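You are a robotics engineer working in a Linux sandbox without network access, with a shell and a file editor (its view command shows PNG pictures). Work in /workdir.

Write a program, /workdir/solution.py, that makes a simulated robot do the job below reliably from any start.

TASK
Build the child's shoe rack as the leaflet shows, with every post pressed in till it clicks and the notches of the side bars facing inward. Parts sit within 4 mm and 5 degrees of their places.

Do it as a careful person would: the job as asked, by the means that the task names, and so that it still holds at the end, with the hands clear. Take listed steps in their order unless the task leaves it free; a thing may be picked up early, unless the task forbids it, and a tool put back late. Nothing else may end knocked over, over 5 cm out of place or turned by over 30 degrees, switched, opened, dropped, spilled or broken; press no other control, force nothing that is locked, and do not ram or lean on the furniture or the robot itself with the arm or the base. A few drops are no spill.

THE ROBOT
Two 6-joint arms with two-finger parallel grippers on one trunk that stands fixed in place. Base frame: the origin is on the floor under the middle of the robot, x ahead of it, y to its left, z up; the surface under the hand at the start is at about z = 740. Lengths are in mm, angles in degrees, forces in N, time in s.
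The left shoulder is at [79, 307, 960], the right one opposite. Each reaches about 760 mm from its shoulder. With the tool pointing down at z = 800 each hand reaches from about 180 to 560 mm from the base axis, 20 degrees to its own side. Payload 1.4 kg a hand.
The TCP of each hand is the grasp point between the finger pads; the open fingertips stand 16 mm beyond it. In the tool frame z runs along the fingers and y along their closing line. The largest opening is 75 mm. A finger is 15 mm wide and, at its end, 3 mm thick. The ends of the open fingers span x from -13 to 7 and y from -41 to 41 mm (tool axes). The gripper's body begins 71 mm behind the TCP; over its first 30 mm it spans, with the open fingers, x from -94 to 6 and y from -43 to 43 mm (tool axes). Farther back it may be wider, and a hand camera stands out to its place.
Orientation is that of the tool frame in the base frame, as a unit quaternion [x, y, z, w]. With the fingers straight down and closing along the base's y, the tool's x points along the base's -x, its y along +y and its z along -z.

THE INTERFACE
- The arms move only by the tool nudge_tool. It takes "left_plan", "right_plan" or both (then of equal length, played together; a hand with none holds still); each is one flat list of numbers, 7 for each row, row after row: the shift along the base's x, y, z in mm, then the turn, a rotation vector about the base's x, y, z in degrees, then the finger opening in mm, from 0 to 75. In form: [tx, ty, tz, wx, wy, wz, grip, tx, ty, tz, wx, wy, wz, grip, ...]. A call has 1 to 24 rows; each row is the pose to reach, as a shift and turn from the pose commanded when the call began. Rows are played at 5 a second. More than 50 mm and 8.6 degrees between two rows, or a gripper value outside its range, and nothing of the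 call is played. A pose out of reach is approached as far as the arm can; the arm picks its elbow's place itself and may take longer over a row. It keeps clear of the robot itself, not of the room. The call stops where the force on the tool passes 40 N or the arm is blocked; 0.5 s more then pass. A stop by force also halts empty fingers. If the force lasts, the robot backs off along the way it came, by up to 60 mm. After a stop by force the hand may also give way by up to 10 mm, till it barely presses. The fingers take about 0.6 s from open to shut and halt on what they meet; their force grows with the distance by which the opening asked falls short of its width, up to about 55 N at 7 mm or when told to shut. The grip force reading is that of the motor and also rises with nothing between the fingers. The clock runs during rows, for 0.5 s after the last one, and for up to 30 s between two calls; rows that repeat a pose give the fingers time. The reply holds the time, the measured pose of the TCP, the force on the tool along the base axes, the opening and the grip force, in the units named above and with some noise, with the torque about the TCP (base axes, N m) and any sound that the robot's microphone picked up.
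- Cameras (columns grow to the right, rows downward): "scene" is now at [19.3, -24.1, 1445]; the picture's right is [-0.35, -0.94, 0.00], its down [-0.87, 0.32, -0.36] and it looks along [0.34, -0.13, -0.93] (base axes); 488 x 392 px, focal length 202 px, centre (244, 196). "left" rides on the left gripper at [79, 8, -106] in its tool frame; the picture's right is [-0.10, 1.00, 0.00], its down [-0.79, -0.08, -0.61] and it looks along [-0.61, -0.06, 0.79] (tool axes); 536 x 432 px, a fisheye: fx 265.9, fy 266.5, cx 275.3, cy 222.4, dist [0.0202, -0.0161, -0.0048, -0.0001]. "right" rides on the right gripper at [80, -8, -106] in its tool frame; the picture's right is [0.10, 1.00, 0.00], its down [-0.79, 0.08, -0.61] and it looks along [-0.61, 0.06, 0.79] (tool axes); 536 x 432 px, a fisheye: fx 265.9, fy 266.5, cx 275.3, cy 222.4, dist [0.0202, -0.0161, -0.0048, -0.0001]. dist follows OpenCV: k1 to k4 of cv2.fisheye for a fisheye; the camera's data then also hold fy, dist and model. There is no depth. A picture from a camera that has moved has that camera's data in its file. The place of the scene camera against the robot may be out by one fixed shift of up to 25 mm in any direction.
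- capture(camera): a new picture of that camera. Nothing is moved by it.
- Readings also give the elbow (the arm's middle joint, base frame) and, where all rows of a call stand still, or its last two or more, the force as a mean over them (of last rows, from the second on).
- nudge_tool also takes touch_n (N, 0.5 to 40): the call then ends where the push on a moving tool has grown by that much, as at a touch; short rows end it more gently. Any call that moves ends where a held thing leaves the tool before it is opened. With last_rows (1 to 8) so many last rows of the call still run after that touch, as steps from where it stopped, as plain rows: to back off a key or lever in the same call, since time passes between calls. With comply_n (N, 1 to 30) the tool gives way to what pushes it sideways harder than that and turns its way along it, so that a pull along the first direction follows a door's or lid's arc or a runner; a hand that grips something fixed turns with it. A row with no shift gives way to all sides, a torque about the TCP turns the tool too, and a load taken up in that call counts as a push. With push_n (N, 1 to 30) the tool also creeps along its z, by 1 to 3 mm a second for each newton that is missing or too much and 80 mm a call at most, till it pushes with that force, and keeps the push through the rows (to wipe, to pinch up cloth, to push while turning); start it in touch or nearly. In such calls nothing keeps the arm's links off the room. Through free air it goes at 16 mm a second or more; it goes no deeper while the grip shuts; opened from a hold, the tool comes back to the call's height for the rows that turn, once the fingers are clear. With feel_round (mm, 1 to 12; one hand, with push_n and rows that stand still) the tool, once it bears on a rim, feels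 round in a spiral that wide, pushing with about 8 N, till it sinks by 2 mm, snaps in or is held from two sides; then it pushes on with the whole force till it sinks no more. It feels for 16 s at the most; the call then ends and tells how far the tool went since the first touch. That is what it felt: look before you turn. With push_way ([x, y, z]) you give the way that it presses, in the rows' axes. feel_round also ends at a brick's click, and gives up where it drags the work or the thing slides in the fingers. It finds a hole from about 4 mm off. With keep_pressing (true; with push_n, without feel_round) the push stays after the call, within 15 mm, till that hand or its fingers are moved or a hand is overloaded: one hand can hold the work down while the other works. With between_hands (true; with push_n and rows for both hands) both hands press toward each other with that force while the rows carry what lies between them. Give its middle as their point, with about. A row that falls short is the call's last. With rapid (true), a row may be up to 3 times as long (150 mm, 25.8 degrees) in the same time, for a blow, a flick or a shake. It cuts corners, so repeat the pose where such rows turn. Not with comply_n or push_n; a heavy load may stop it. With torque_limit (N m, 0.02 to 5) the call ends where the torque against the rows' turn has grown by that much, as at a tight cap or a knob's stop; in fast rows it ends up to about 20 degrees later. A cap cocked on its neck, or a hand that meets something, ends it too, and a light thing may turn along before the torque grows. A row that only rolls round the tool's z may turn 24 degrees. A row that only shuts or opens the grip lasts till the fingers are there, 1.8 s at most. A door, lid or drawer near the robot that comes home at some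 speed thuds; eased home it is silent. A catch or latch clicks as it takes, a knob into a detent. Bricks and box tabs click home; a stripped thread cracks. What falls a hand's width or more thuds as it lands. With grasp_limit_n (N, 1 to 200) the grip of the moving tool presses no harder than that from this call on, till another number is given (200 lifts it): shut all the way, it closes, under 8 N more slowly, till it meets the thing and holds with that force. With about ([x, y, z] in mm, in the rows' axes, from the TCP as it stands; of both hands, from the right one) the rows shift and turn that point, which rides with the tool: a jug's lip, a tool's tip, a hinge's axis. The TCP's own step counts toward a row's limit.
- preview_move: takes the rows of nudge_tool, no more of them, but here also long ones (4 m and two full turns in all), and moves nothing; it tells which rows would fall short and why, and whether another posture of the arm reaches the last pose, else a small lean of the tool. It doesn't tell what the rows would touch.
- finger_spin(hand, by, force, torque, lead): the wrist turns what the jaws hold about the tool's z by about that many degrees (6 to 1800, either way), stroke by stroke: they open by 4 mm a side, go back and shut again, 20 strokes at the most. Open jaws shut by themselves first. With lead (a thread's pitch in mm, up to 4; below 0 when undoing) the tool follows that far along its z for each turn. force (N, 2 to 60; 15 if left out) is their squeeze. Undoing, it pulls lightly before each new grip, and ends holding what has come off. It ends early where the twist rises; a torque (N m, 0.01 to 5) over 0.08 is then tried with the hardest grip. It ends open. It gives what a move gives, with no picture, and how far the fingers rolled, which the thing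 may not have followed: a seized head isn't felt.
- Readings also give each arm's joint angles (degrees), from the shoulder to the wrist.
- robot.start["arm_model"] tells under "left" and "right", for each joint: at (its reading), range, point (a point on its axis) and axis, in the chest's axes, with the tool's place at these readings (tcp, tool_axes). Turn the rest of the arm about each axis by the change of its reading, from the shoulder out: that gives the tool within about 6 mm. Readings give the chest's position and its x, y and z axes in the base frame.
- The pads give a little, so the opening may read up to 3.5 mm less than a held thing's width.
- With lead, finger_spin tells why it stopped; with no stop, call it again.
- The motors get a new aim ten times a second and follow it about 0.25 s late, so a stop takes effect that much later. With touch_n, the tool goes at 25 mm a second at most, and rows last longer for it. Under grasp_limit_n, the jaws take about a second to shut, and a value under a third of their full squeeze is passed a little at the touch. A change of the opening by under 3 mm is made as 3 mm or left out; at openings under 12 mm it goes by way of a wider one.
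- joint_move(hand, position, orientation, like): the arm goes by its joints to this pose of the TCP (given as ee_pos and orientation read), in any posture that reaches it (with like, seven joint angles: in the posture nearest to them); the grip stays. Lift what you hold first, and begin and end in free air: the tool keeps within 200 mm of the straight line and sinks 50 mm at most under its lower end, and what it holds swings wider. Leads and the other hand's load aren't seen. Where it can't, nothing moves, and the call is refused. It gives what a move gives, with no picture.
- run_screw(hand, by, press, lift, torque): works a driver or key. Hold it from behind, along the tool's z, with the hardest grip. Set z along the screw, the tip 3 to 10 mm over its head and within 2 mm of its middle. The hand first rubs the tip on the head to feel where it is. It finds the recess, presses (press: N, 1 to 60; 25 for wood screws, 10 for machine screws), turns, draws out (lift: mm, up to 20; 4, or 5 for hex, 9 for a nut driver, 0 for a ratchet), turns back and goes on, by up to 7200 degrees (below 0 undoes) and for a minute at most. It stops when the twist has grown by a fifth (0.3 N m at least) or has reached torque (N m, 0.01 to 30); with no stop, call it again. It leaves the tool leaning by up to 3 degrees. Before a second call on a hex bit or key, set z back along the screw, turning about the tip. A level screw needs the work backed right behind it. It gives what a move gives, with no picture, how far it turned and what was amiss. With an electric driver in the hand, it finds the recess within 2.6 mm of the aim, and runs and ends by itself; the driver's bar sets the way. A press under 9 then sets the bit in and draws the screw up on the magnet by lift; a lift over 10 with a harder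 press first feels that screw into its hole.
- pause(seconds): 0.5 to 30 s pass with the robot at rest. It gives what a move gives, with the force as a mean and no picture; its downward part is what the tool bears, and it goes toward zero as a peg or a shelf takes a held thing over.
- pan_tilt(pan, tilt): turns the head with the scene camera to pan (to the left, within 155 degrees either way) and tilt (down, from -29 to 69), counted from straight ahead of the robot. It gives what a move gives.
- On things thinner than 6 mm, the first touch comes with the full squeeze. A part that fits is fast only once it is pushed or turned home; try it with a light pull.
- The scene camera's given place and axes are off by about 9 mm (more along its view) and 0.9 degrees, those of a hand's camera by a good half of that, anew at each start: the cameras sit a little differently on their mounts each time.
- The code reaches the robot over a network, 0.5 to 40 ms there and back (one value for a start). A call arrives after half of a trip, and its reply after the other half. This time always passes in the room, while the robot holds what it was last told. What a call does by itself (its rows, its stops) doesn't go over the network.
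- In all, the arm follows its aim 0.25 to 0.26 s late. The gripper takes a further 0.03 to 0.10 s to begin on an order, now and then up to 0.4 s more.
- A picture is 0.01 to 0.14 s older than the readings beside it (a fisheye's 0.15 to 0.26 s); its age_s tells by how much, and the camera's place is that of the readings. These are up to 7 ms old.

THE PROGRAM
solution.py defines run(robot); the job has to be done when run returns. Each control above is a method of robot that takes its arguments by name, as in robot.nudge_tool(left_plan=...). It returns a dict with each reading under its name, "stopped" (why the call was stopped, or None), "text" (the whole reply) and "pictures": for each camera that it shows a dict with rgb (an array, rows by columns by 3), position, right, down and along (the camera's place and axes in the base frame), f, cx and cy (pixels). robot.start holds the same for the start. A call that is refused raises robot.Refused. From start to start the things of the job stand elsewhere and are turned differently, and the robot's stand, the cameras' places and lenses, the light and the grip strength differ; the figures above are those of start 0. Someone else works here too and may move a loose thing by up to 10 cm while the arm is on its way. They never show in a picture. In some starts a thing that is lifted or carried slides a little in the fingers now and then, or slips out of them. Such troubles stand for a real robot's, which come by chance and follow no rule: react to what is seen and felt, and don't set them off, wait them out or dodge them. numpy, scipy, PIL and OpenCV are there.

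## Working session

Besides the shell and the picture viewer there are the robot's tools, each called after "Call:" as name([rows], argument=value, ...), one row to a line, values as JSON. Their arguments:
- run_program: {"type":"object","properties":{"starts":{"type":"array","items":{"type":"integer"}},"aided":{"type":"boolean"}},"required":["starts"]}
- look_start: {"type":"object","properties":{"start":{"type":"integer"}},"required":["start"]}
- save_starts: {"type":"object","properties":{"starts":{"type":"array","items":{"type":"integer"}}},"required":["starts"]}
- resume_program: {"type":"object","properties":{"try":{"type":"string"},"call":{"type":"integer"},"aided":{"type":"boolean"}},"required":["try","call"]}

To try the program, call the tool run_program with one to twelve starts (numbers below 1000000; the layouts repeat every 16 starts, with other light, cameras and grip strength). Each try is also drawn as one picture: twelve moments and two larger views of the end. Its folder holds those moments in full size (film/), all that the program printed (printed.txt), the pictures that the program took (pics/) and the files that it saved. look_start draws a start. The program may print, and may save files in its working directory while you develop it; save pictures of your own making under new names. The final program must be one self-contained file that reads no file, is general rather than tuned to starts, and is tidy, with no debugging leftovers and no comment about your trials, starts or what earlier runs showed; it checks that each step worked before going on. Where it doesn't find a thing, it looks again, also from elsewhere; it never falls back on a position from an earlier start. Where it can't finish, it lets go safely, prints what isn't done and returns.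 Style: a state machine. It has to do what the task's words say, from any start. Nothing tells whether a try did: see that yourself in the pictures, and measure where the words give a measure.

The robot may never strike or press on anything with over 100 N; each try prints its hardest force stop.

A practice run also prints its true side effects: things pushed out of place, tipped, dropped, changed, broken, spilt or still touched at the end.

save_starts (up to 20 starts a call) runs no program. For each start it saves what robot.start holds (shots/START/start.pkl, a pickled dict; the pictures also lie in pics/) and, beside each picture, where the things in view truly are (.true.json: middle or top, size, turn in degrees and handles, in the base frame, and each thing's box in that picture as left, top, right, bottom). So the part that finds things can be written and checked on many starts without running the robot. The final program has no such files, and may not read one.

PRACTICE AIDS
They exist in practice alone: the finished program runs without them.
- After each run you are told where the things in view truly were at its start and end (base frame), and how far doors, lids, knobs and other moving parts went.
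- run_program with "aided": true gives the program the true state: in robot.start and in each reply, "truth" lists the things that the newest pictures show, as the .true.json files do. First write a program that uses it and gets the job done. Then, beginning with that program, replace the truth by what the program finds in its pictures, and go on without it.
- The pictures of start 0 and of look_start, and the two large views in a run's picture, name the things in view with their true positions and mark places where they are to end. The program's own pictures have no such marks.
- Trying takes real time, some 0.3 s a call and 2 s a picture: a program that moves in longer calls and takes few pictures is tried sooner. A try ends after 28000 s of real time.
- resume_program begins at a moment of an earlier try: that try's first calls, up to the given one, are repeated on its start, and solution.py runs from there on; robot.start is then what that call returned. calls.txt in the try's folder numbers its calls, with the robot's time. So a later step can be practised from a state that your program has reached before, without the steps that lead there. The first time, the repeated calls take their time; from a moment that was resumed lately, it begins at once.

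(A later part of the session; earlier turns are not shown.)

View /workdir/v/a.png

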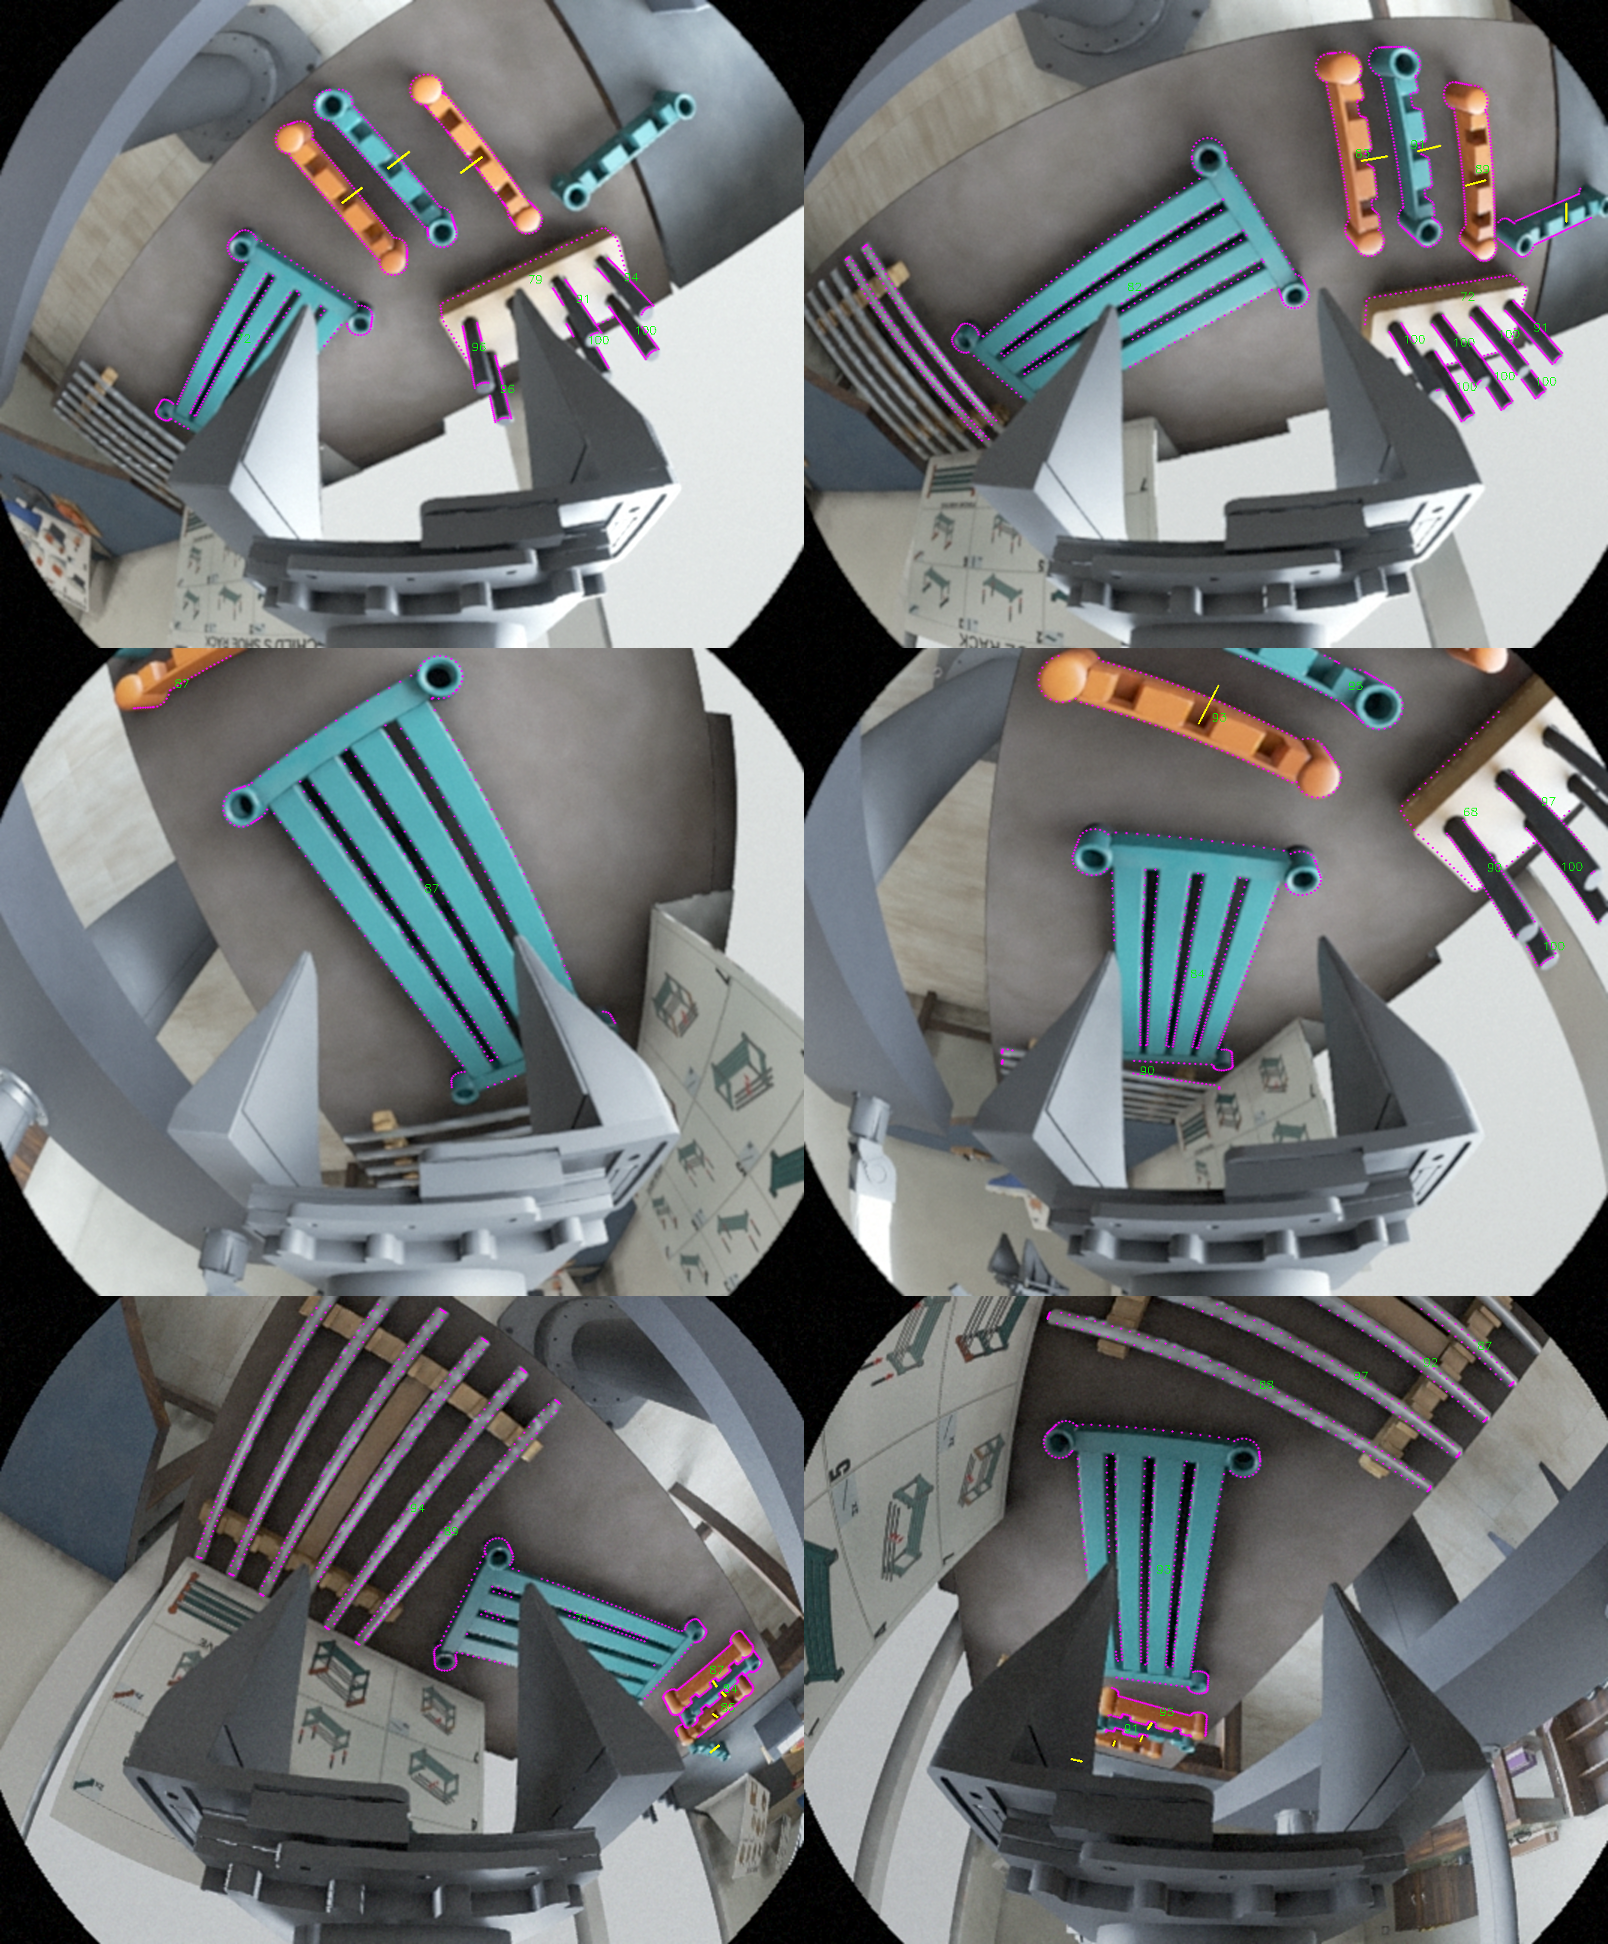

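```bash
cd /workdir; sed -i 's/Shape(\[(-45, 45, -97, 97, 0, 30)\], step=6)/Shape([(-45, 45, -97, 97, 29, 30)], step=6)/' src/b_shapes.py; cd dev; cat > t22.py <<'E'
from common import *
import collections,t21
R=collections.defaultdict(list)
orig=Sight.follow
def follow(self,view,thing):
    f=orig(self,view,thing)
    if f and f.share>.5 and view.name!='scene':
        k=thing.kind; P,o=self.outline(view,k,f.pose,self.surroundings(view,thing))
        if len(P)>5:
            uv,n,_=view.linearise(f.pose,P,o); off,ok=view.edges(uv,n,k.colour,np.full(len(P),4.)); d=norm(apply(f.pose,P)); eye=inv(f.pose)[:3,3]
            for p,oo,x,g,dd in zip(P,o,off,ok,d):
                if dd>330: continue
                if k is SHELF:
                    if norm(np.abs(p[:2])-[SOCKET_X,SOCKET_Y])<12.6: c='socket z%d'%p[2] if p[2] in(7,26) else 'socket side'
                    elif abs(p[0])>146.7 and p[2] in(4.5,19.5): c='beam z%d %s'%(p[2],'out' if abs(p[0])>156 else 'in')
                    else: c='slat z%d %s'%(p[2],'outer' if abs(p[1])>59 else 'gap')
                elif k in BARS:
                    if norm([p[0],abs(p[1])-SOCKET_Y])<13: c='tube z%d'%p[2] if p[2] in(0,40,31.5) else 'tube side' if abs(norm([p[0],abs(p[1])-SOCKET_Y])-12.5)<.01 else 'dome'
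                    else: c='body z%d'%p[2] if p[2] in(8.4,19,33.7) else 'body vert'
                elif k is BLOCK: c='x' if abs(p[0])==45 else 'y'; c+=' z%d'%p[2]
                else: c='end '+('cap' if eye[2]*np.sign(p[2])>abs(p[2]) else 'far') if abs(p[2])>k.length/2-1 else 'side'
                R[k.name,c].append((x*dd/266,g))
    return f
Sight.follow=follow
for s in(0,3,9,14): t21.run(s,verbose=False)
for c in sorted(R):
    a=np.array(R[c]); x=a[a[:,1]>0,0]
    print(c,len(a),'found %.2f'%a[:,1].mean(),np.percentile(x,[10,25,50,75,90]) if len(x) else '')
E
python t22.py | sed 's/np.float64//g; s/array//g' | grep -v '^ \['
```

```text
[ 590.12  515.12 -148.56]
wall [ 577.33  494.83 -173.66] found 20
    bottom shelf [ 5.3   1.35 -0.25] 90.2    middle side bar [ 5.55  3.   -0.03] -3.7    middle side bar [ 3.57 -2.12 -0.16] -175.3    rack post [-2.64 -3.92 -0.31] 162.3    rack post [-3.36 -2.75 -0.48] -112.6    rack post [-4.4  -1.81 -0.7 ] -6.2    rack post [-4.49 -0.73 -1.01] 142.0    rack post [-3.23 -3.11 -0.21] -114.2    rack rail [3.11 1.27 1.15] -0.5    rack rail [ 1.97  1.3  -1.75] -0.6    rack rail [ 1.97 41.3  -1.75] -0.6    rack rail [  9.94 -38.36  -0.1 ] 179.2    rack rail [ 9.94  1.64 -0.1 ] 179.2    rack rail [ 9.79  1.39 -0.86] 179.2    top side bar [ 3.46 -0.12  0.16] 4.3    top side bar [ 8.25 -4.72  1.  ] 177.3
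left [[-0.3   0.39 -2.01  1.91  0.25  0.28]
right [[-0.57 -0.17 -0.19 -0.07 -1.06  1.65]
[ 719.3   651.8  -106.54]
wall [ 721.58  629.08 -131.22] found 20
    bottom shelf [-1.91 -6.74 -0.14] 78.5    middle side bar [ 6.96 -3.69 -0.03] 117.5    middle side bar [ 3.66 -5.07 -0.02] -174.0    rack post [ -6.39 -16.28  -0.24] -42.2    rack post [-10.36 -15.38  -0.11] 114.2    rack post [-13.07 -14.45  -0.1 ] 109.5    rack post [-15.22 -14.32  -0.16] -63.3    rack post [ -7.8  -16.99  -0.15] 121.3    rack rail [-7.01 -8.07 -0.43] -1.0    rack rail [-7.01 31.93 -0.43] -1.0    rack rail [-8.82 -7.44 -0.3 ] -1.0    rack rail [-9.2  -7.15  3.88] -0.8    rack rail [-10.24  -4.91   6.97] -0.9    rack rail [-10.24  35.09   6.97] -0.9    top side bar [ -0.16 -12.75   0.14] -102.1    top side bar [ 2.2  -4.64  0.53] 177.2
left [[ 1.08 -1.01  0.69 -0.66  1.23  2.73]
right [[-1.13 -0.03  0.18  1.77 -0.49 -2.59]
[667.92 590.42  -7.45]
wall [663.94 598.94  -5.  ] found 20
    bottom shelf [ 2.42  8.51 -0.16] 106.6    middle side bar [-4.83 10.19 -0.22] -79.1    middle side bar [-1.68  8.29  0.13] -176.0    rack post [-21.11  11.07   0.1 ] 146.3    rack post [-18.92  10.81   0.01] -118.7    rack post [-18.03   9.7   -0.17] -86.0    rack post [-17.22   9.56  -0.32] -77.2    rack post [-20.09  12.06   0.35] -93.2    rack rail [ 8.53  7.36 -0.82] 0.7    rack rail [ 8.15  7.09 -0.63] 0.6    rack rail [ 8.57  7.19 -0.46] 0.6    rack rail [ 6.95  4.73 -3.74] 0.8    rack rail [ 7.32  5.38 -1.67] 0.6    rack rail [ 8.56  4.69 -1.97] 0.7    top side bar [-2.53  9.12  0.43] 5.5    top side bar [-0.52  8.57  0.25] -179.3
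left [[-0.52  0.24 -0.44  1.31  2.5   0.  ]
right [[ 0.6   0.09 -0.9  -0.64 -0.69  0.79]Traceback (most recent call last):
  File "/workdir/dev/t22.py", line 25, in <module>
    for s in(0,3,9,14): t21.run(s,verbose=False)
                        ~~~~~~~^^^^^^^^^^^^^^^^^
  File "/workdir/dev/t21.py", line 16, in run
    if v.name=='scene': sg.discover(v,[SHELF,BLOCK],800); sv=v; wall=sg.back_of_table(v); print(np.array(wall))
                                                                     ~~~~~~~~~~~~~~~~^^^
  File "/workdir/dev/lib.py", line 1006, in back_of_table
    x, y = self.belief.shelf.pose[:2, 3]
           ~~~~~~~~~~~~~~~~~~~~~~^^^^^^^
TypeError: 'NoneType' object is not subscriptable
```

```bash
cd /workdir/dev; sed -i 's/for s in(0,3,9,14): t21.run/for s in(0,3,9): t21.run/' t22.py; python t22.py | sed 's/np.float64//g; s/array//g' | grep "^("; cat > t23.py <<'E'
from common import *
ims=[]
for s in(0,3,9,14):
    st=pickle.load(open(f'../runs/012_start{s}/start.pkl','rb')); L=pickle.load(open(f'../runs/012_start{s}/log.pkl','rb'))
    b=Belief(st); sg=Sight(b)
    for e in L:
        if e['kind']=='move': b.moved(e['h'],e['q'],np.zeros(6),75)
        else: break
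    v=sg.view('scene',e['pic'])
    for t in(b.shelf,b.block):
        for c in sg.candidates(v,t.kind,800)[:3]:
            sc,f,T=sg.locate(v,t,*c); print(s,t.kind.name,np.array(c),round(sc,2),f and f.count,f and (b.camera('scene')@f.pose)[:3,3])
    sg.discover(v,[SHELF,BLOCK],800); ims.append(overlay(sg,v,s=4)[350:1050,300:1400])
mont(ims,'../v/a.png',2,.7)
E
python t23.py
```

```text
('middle bar', 'body vert') 42 found 1.00 [-0.69 -0.37  0.07  0.39  0.62]
('middle bar', 'body z19') 26 found 1.00 [-1.44 -0.27 -0.01  0.21  0.5 ]
('middle bar', 'body z33') 448 found 0.99 [-0.47 -0.23  0.    0.37  0.55]
('middle bar', 'body z8') 289 found 0.99 [-0.61 -0.27  0.    0.16  0.39]
('middle bar', 'tube side') 270 found 1.00 [-1.77 -0.71 -0.17  0.38  0.99]
('middle bar', 'tube z0') 77 found 0.95 [-1.84 -1.11 -0.29  0.17  0.44]
('middle bar', 'tube z40') 257 found 0.97 [-2.82 -0.41  0.    0.38  0.8 ]
('post', 'end cap') 90 found 0.04 [4.61 4.65 4.69 4.73 4.78]
('post', 'end far') 23 found 0.00 
('post', 'side') 669 found 0.87 [-2.5  -1.04 -0.49  0.37  1.54]
('rail', 'end cap') 41 found 0.71 [-0.03  0.27  0.66  0.86  1.35]
('rail', 'end far') 83 found 0.53 [0.06 0.46 0.91 1.35 1.51]
('rail', 'side') 2143 found 0.98 [-0.41  0.39  1.18  1.52  1.81]
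('shelf', 'beam z19 in') 37 found 0.73 [0.6  0.78 1.03 1.37 2.06]
('shelf', 'beam z19 out') 83 found 0.80 [-0.05  0.    0.12  0.28  0.53]
('shelf', 'beam z4 in') 20 found 0.65 [0.   0.01 0.48 0.97 1.39]
('shelf', 'beam z4 out') 172 found 0.98 [-0.91 -0.59 -0.21  0.03  0.22]
('shelf', 'slat z11 gap') 740 found 0.97 [-0.84 -0.15  0.47  0.69  1.14]
('shelf', 'slat z11 outer') 113 found 0.97 [-0.8  -0.37  0.26  1.11  2.64]
('shelf', 'slat z15 outer') 1 found 1.00 [-0.46 -0.46 -0.46 -0.46 -0.46]
('shelf', 'slat z17 gap') 698 found 0.90 [-1.12  0.    0.23  0.62  1.12]
('shelf', 'slat z17 outer') 387 found 0.99 [-1.03 -0.5   0.    0.13  0.59]
('shelf', 'slat z8 outer') 7 found 0.71 [-0.11  0.47  1.77  2.86  3.22]
('shelf', 'socket side') 258 found 0.86 [-1.41 -0.59  0.01  0.4   0.65]
('shelf', 'socket z26') 344 found 0.91 [-2.91 -0.45  0.05  0.44  0.76]
('shelf', 'socket z7') 264 found 0.94 [-2.26 -1.19 -0.3   0.26  0.61]
('top bar', 'body vert') 44 found 0.73 [-0.53  0.43  0.93  1.45  1.89]
('top bar', 'body z19') 27 found 0.93 [-0.82 -0.17  0.27  0.9   1.49]
('top bar', 'body z33') 479 found 0.95 [0.   0.06 0.53 0.95 1.32]
('top bar', 'body z8') 407 found 0.97 [0.   0.08 0.45 0.82 1.28]
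('top bar', 'dome') 222 found 0.67 [0.   0.2  0.45 0.98 2.06]
('top bar', 'tube side') 157 found 0.91 [-1.72 -0.31  0.37  0.71  1.45]
('top bar', 'tube z0') 131 found 0.94 [-1.17 -0.32  0.18  0.75  1.59]
0 shelf [ 356. -116.   90.] 0.7 228 [ 356.63 -113.2   749.24]
0 shelf [352.  -8.  85.] 0.27 230 [362.13  -7.53 740.92]
0 shelf [ 284. -200.    0.] 0.21 224 [ 254.75 -194.63  737.29]
0 post block [428. 240.  95.] 0.6 96 [428.81 241.22 739.85]
0 post block [432. 196.  95.] 0.7 96 [430.95 198.09 738.86]
0 post block [400. 120.  20.] 0.26 96 [392.96 118.48 739.18]
3 shelf [456. -76.  80.] 0.78 230 [461.18 -75.47 739.35]
3 shelf [452.  44.  95.] 0.36 230 [454.45  43.89 740.58]
3 shelf [ 508. -168.  170.] 0.12 221 [ 524.8  -171.16  740.97]
3 post block [572. 272.  90.] 0.52 96 [565.37 272.04 739.35]
3 post block [572. 224.  90.] 0.64 96 [564.93 223.14 739.94]
3 post block [560. 320. 110.] 0.51 112 [554.21 316.32 739.08]
9 shelf [436.   0. 105.] 0.8 226 [437.89   0.64 749.53]
9 shelf [392. 160. 100.] 0.26 226 [400.51 158.05 739.6 ]
9 shelf [ 396. -112.   20.] 0.22 228 [ 370.18 -118.99  737.28]
9 post block [388. 372. 175.] 0.3 96 [384.89 392.72 740.43]
9 post block [360. 228.   5.] 0.31 96 [361.17 221.87 737.56]
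9 post block [544. 332.  85.] 0.61 96 [544.39 329.45 738.48]
14 shelf [444.  12.  90.] 0.64 227 [443.59  10.12 748.92]
14 shelf [ 440. -144.   85.] 0.29 225 [ 443.35 -147.78  740.77]
14 shelf [520. -84. 175.] 0.15 282 [550.95 -84.7  742.55]
14 post block [524. 328.  95.] 0.66 96 [520.83 328.88 740.18]
14 post block [364. 432. 170.] 0.36 96 [359.26 438.42 741.07]
14 post block [372. 248. 175.] 0.31 96 [375.24 253.75 739.45]
```

View /workdir/v/a.png

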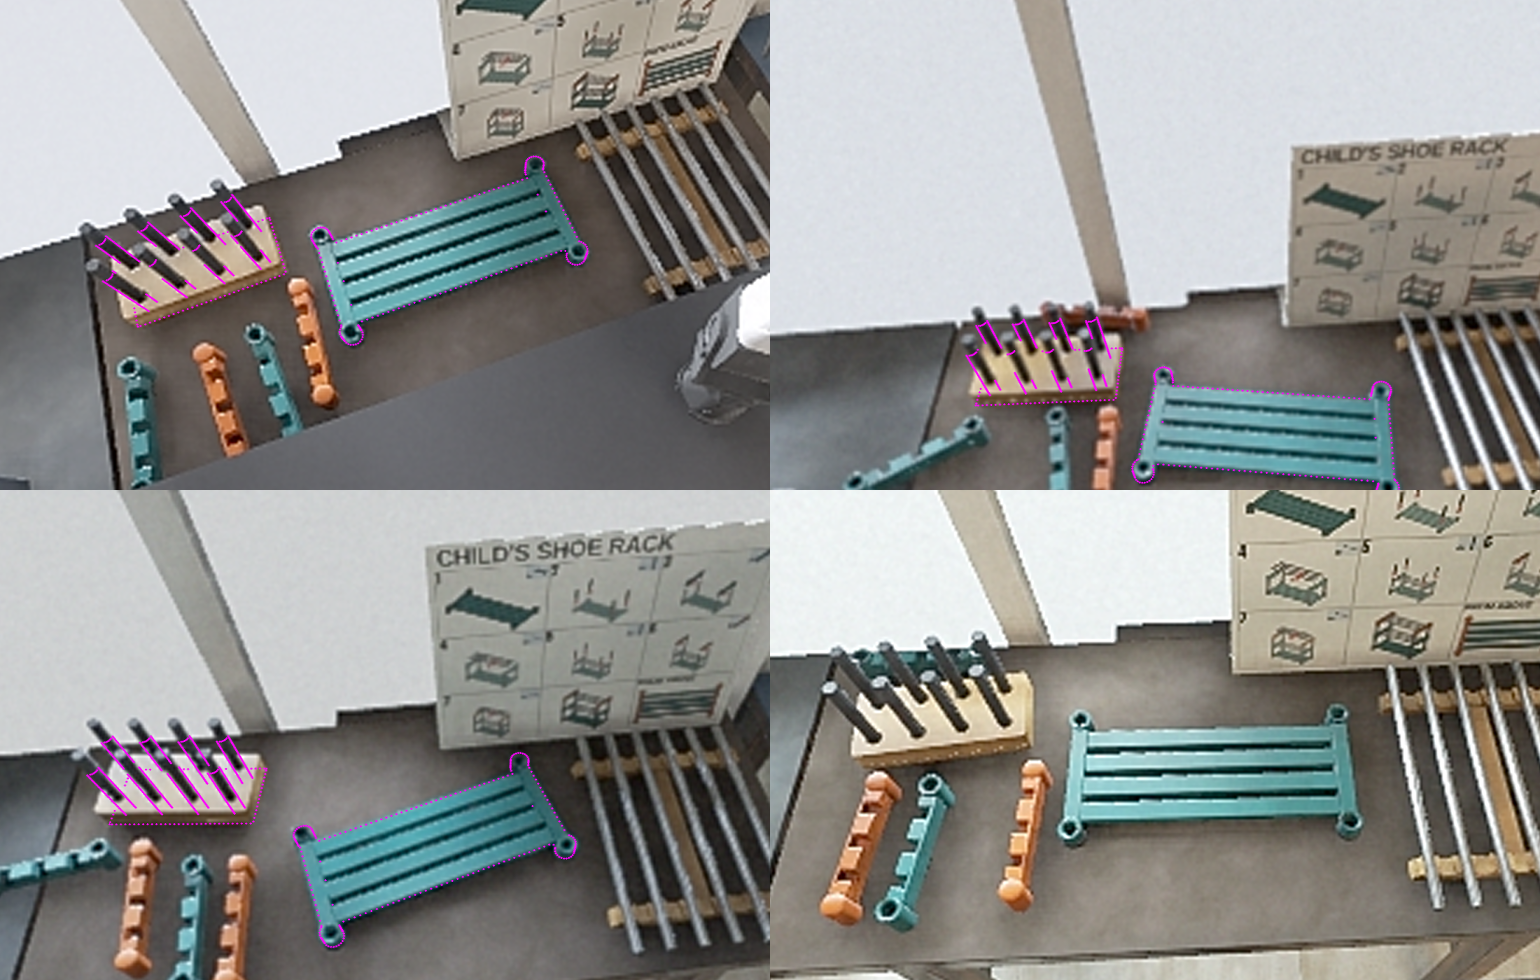

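```bash
cd /workdir; ls -la . src dev runs; wc -l src/*.py; cat src/a_geometry.py
```

```text
.:
total 48
drwxr-xr-x  9 agent agent 4096 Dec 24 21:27 .
drwxr-xr-x 22 root  root  4096 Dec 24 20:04 ..
-rw-r--r--  1 agent agent  253 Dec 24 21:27 build.py
drwxr-xr-x  3 agent agent 4096 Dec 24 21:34 dev
-rw-r--r--  1 agent agent  589 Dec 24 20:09 mont.py
drwxr-xr-x  2 agent agent 4096 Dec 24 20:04 pics
drwxr-xr-x 16 agent agent 4096 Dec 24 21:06 runs
drwxr-xr-x 18 agent agent 4096 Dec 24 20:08 shots
-rw-r--r--  1 agent agent   67 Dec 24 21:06 solution.py
drwxr-xr-x  3 agent agent 4096 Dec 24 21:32 src
drwxr-xr-x  3 agent agent 4096 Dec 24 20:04 start0
drwxr-xr-x  2 agent agent 4096 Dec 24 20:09 v

dev:
total 212
drwxr-xr-x 3 agent agent  4096 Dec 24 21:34 .
drwxr-xr-x 9 agent agent  4096 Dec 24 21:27 ..
-rw-r--r-- 1 agent agent  3962 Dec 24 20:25 Ts.pkl
drwxr-xr-x 2 agent agent  4096 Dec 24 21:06 __pycache__
-rw-r--r-- 1 agent agent  2263 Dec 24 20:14 base0.py
-rw-r--r-- 1 agent agent  5042 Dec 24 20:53 base1.py
-rw-r--r-- 1 agent agent   489 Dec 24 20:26 cal4_left.pkl
-rw-r--r-- 1 agent agent   489 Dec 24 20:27 cal4_right.pkl
-rw-r--r-- 1 agent agent  1644 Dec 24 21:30 common.py
-rw-r--r-- 1 agent agent  4110 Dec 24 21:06 exp2.py
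-rw-r--r-- 1 agent agent  1982 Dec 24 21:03 fing.pkl
-rw-r--r-- 1 agent agent  1946 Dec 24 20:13 kin.py
-rw-r--r-- 1 agent agent 50907 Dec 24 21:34 lib.py
-rw-r--r-- 1 agent agent  1136 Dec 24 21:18 plot.py
-rw-r--r-- 1 agent agent  4056 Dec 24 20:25 shp0.py
-rw-r--r-- 1 agent agent   767 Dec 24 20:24 t1.py
-rw-r--r-- 1 agent agent   396 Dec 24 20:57 t10.py
-rw-r--r-- 1 agent agent  1441 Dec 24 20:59 t11.py
-rw-r--r-- 1 agent agent  3941 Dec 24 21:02 t12.py
-rw-r--r-- 1 agent agent   753 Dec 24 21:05 t13.py
-rw-r--r-- 1 agent agent  1608 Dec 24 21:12 t14.py
-rw-r--r-- 1 agent agent  1013 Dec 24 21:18 t15.py
-rw-r--r-- 1 agent agent  1601 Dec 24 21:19 t16.py
-rw-r--r-- 1 agent agent  1019 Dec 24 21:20 t17.py
-rw-r--r-- 1 agent agent   774 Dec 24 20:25 t2.py
-rw-r--r-- 1 agent agent  1075 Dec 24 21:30 t20.py
-rw-r--r-- 1 agent agent  2171 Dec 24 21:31 t21.py
-rw-r--r-- 1 agent agent  1675 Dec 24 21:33 t22.py
-rw-r--r-- 1 agent agent   670 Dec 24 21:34 t23.py
-rw-r--r-- 1 agent agent  1870 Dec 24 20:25 t3.py
-rw-r--r-- 1 agent agent  2354 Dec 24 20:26 t4.py
-rw-r--r-- 1 agent agent  1280 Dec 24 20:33 t5.py
-rw-r--r-- 1 agent agent  2022 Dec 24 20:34 t6.py
-rw-r--r-- 1 agent agent  1996 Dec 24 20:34 t7.py
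-rw-r--r-- 1 agent agent  1418 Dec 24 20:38 t8.py
-rw-r--r-- 1 agent agent   939 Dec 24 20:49 t9.py
-rw-r--r-- 1 agent agent  6797 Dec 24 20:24 trk0.py
-rw-r--r-- 1 agent agent  1626 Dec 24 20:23 vis0.py

runs:
total 64
drwxr-xr-x 16 agent agent 4096 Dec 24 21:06 .
drwxr-xr-x  9 agent agent 4096 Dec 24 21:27 ..
drwxr-xr-x  3 agent agent 4096 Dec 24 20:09 002_start7
drwxr-xr-x  4 agent agent 4096 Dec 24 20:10 003_start4
drwxr-xr-x  4 agent agent 4096 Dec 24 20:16 004_start4
drwxr-xr-x  4 agent agent 4096 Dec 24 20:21 005_start4
drwxr-xr-x  4 agent agent 4096 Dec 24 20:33 006_start4
drwxr-xr-x  4 agent agent 4096 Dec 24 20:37 007_start4
drwxr-xr-x  4 agent agent 4096 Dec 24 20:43 008_start4
drwxr-xr-x  4 agent agent 4096 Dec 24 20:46 009_start4
drwxr-xr-x  4 agent agent 4096 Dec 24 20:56 010_start4
drwxr-xr-x  4 agent agent 4096 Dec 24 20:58 011_start4
drwxr-xr-x  4 agent agent 4096 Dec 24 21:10 012_start0
drwxr-xr-x  4 agent agent 4096 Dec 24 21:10 012_start14
drwxr-xr-x  4 agent agent 4096 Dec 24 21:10 012_start3
drwxr-xr-x  4 agent agent 4096 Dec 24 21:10 012_start9

src:
total 68
drwxr-xr-x 3 agent agent  4096 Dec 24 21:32 .
drwxr-xr-x 9 agent agent  4096 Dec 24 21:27 ..
drwxr-xr-x 2 agent agent  4096 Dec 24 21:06 __pycache__
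-rw-r--r-- 1 agent agent  7175 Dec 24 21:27 a_geometry.py
-rw-r--r-- 1 agent agent 12278 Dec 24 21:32 b_shapes.py
-rw-r--r-- 1 agent agent  9373 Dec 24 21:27 c_belief.py
-rw-r--r-- 1 agent agent 22075 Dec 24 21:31 d_sight.py
  206 src/a_geometry.py
  233 src/b_shapes.py
  210 src/c_belief.py
  388 src/d_sight.py
 1037 total
"""Builds the child's shoe rack with two soft arms and their hand cameras.

Lengths are in mm, forces in N and angles in radians unless a name or a call says degrees.
Poses are 4 x 4 matrices in the base frame; small changes of pose are twists (shift, turn).
"""
import functools
import itertools

import cv2
import numpy as np
from scipy.ndimage import gaussian_filter1d, maximum_filter
from scipy.spatial import ConvexHull
from scipy.spatial.transform import Rotation

HANDS = ("left", "right")
OTHER = {"left": "right", "right": "left"}
TABLE = 740.0
DEG = np.pi / 180
UP = np.array([0.0, 0.0, 1.0])


class Trouble(Exception):
    """A step did not work; the state machine decides what to try next."""


# ---------------------------------------------------------------- geometry

def norm(v):
    return np.linalg.norm(v, axis=-1)


def unit(v):
    v = np.asarray(v, float)
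    return v / (norm(v)[..., None] + 1e-12)


def hat(w):
    return np.array([[0, -w[2], w[1]], [w[2], 0, -w[0]], [-w[1], w[0], 0.0]])


def expm(w):
    angle = np.sqrt(w[0] ** 2 + w[1] ** 2 + w[2] ** 2)
    if angle < 1e-12:
        return np.eye(3)
    K = hat(np.asarray(w) / angle)
    return np.eye(3) + np.sin(angle) * K + (1 - np.cos(angle)) * K @ K


def logm(R):
    return Rotation.from_matrix(R).as_rotvec()


def pose(R, p):
    T = np.eye(4)
    T[:3, :3], T[:3, 3] = R, p
    return T


def at(x, y=0.0, z=0.0):
    return pose(np.eye(3), [x, y, z])


def turn(axis, degrees):
    return pose(expm(degrees * DEG * np.eye(3)["xyz".index(axis)]), 0)


def twist(d):
    return pose(expm(d[3:]), d[:3])


def inv(T):
    R = T[:3, :3].T
    return pose(R, -R @ T[:3, 3])


def apply(T, P):
    return np.asarray(P, float) @ np.swapaxes(T[..., :3, :3], -1, -2) + (T[:3, 3] if T.ndim == 2 else T[..., None, :3, 3])


def shifted(T, d):
    T = T.copy()
    T[..., :3, 3] += d
    return T


def adjoint(T):
    """Takes a twist from the axes of T to those of the base."""
    A = np.zeros((6, 6))
    A[:3, :3] = A[3:, 3:] = T[:3, :3]
    A[:3, 3:] = hat(T[:3, 3]) @ T[:3, :3]
    return A


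def between(A, B):
    """Shift and turn, in base axes, that lead from pose A to pose B."""
    return np.r_[B[:3, 3] - A[:3, 3], logm(B[:3, :3] @ A[:3, :3].T)]


def aligned(a, b):
    """The smallest turn that takes direction a to direction b."""
    axis = np.cross(a, b)
    return pose(expm(unit(axis) * np.arctan2(norm(axis), a @ b)), 0)


def tool(p, azimuth=0.0, tilt=0.0):
    """A hand at p that points down, tilted toward the azimuth (both in degrees)."""
    return at(*p) @ turn("z", azimuth) @ turn("y", 180 - tilt)


def heading(v):
    return np.arctan2(v[1], v[0]) / DEG


# ---------------------------------------------------------------- kinematics

JOINTS = [0, 1, 3, 4, 5, 6]


def turned(axis, angle, v):
    """Vectors v turned about a unit axis, for arrays of angles."""
    c, s = np.cos(angle)[..., None], np.sin(angle)[..., None]
    return v * c + np.cross(axis, v) * s + axis * (np.sum(axis * v, -1)[..., None] * (1 - c))


def angle_about(axis, a, b):
    """The angle about the axis that takes a to b."""
    along = np.sum(a * axis, -1) * np.sum(b * axis, -1)
    return np.arctan2(np.sum(axis * np.cross(a, b), -1), np.sum(a * b, -1) - along)


class Kinematics:
    """One arm: a swivel, three parallel pitch joints and two crossing wrist joints."""

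    def __init__(self, start, hand):
        model, chest = start["arm_model"][hand], np.array(start["chest position"])
        self.home = np.array(model["at"])[JOINTS] * DEG
        self.limits = np.array(model["range"])[JOINTS] * DEG
        self.points = np.array(model["point"])[JOINTS] + chest
        self.axes = unit(np.array(model["axis"])[JOINTS])
        axes = Rotation.from_matrix(np.array(model["tool_axes"]).T).as_matrix()
        self.tcp = pose(axes, model["tcp"] + chest)
        p, a = self.points, self.axes
        self.wrist = p[5] + a[5] * ((p[4] - p[5]) @ a[5])

    def frames(self, q):
        """How each link has moved from its home pose: (..., 6, 4, 4)."""
        q = np.asarray(q) - self.home
        out = np.zeros(q.shape + (4, 4))
        T = np.eye(4)
        for i in range(6):
            K = hat(self.axes[i])
            R = np.eye(3) + np.sin(q[..., i, None, None]) * K + (1 - np.cos(q[..., i, None, None])) * (K @ K)
            E = np.zeros(R.shape[:-2] + (4, 4))
            E[..., :3, :3], E[..., :3, 3], E[..., 3, 3] = R, self.points[i] - R @ self.points[i], 1
            T = out[..., i, :, :] = T @ E
        return out

    def forward(self, q):
        return self.frames(q)[..., 5, :, :] @ self.tcp

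    def joint_lines(self, q):
        F = self.frames(q)
        R = F[..., :3, :3]
        return (R @ self.points[..., None])[..., 0] + F[..., :3, 3], (R @ self.axes[..., None])[..., 0]

    def jacobian(self, q, point):
        """Motion of a point that rides with the tool, and the tool's turn, for each joint."""
        p, a = self.joint_lines(q)
        return np.swapaxes(np.concatenate([np.cross(a, np.asarray(point)[..., None, :] - p), a], -1), -1, -2)

    def weight_torque(self, q):
        """About what each joint bears of the arm's weight, in N m."""
        p, a = self.joint_lines(q)
        hand = p[5] + 0.35 * (self.forward(q)[:3, 3] - p[5])
        masses = [(1, (p[1] + p[2]) / 2, 1.2), (2, (p[2] + p[3]) / 2, 1.0), (3, p[4], 0.45), (4, p[5], 0.4),
                  (5, hand, 0.7)]
        return sum(np.sum(a * np.cross(c - p, -0.00981 * m * UP), 1) * (np.arange(6) <= link) for link, c, m in masses)

    def inverse(self, T):
        """Joint angles for an array of tool poses; NaN where the arm is too short."""
        p, a = self.points, self.axes
        M = T @ inv(self.tcp)
        R = M[..., :3, :3]
        wrist = R @ self.wrist + M[..., :3, 3] - p[0]
        q1 = angle_about(a[0], self.wrist - p[0], wrist)
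        wrist, roll = turned(a[0], -q1, wrist) + p[0], turned(a[0], -q1, R @ a[5])
        yaw = unit(np.cross(a[1], roll)) * np.sign(np.cross(a[1], a[5]) @ a[4])
        pitch = angle_about(a[1], a[4], yaw)
        q5 = angle_about(yaw, turned(a[1], pitch, a[5]), roll)
        q6 = angle_about(roll, yaw, turned(a[0], -q1, R @ a[4]))
        flat = np.eye(3) - np.outer(a[1], a[1])
        goal = (wrist - turned(a[1], pitch, self.wrist - p[3]) - p[1]) @ flat
        upper, fore = (p[2] - p[1]) @ flat, (p[3] - p[2]) @ flat
        cos = (np.sum(goal ** 2, -1) - upper @ upper - fore @ fore) / (2 * norm(upper) * norm(fore))
        bend = angle_about(a[1], upper, fore)
        q3 = np.sign(bend) * np.arccos(np.where(np.abs(cos) < 1, cos, np.nan)) - bend
        q2 = angle_about(a[1], upper + turned(a[1], q3, fore), goal)
        q = self.home + np.stack([q1, q2, q3, pitch - q2 - q3, q5, q6], -1)
        middle = self.limits.mean(1)
        return (q - middle + np.pi) % (2 * np.pi) - np.pi + middle

    def margin(self, q):
        """Distance to the nearest end of a joint's range, in degrees; a straight elbow counts as one."""
        limits = self.limits.copy()
        limits[2, 0] = 22 * DEG
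        return np.nan_to_num(np.minimum(q - limits[:, 0], limits[:, 1] - q).min(-1) / DEG, nan=-90.0)
```

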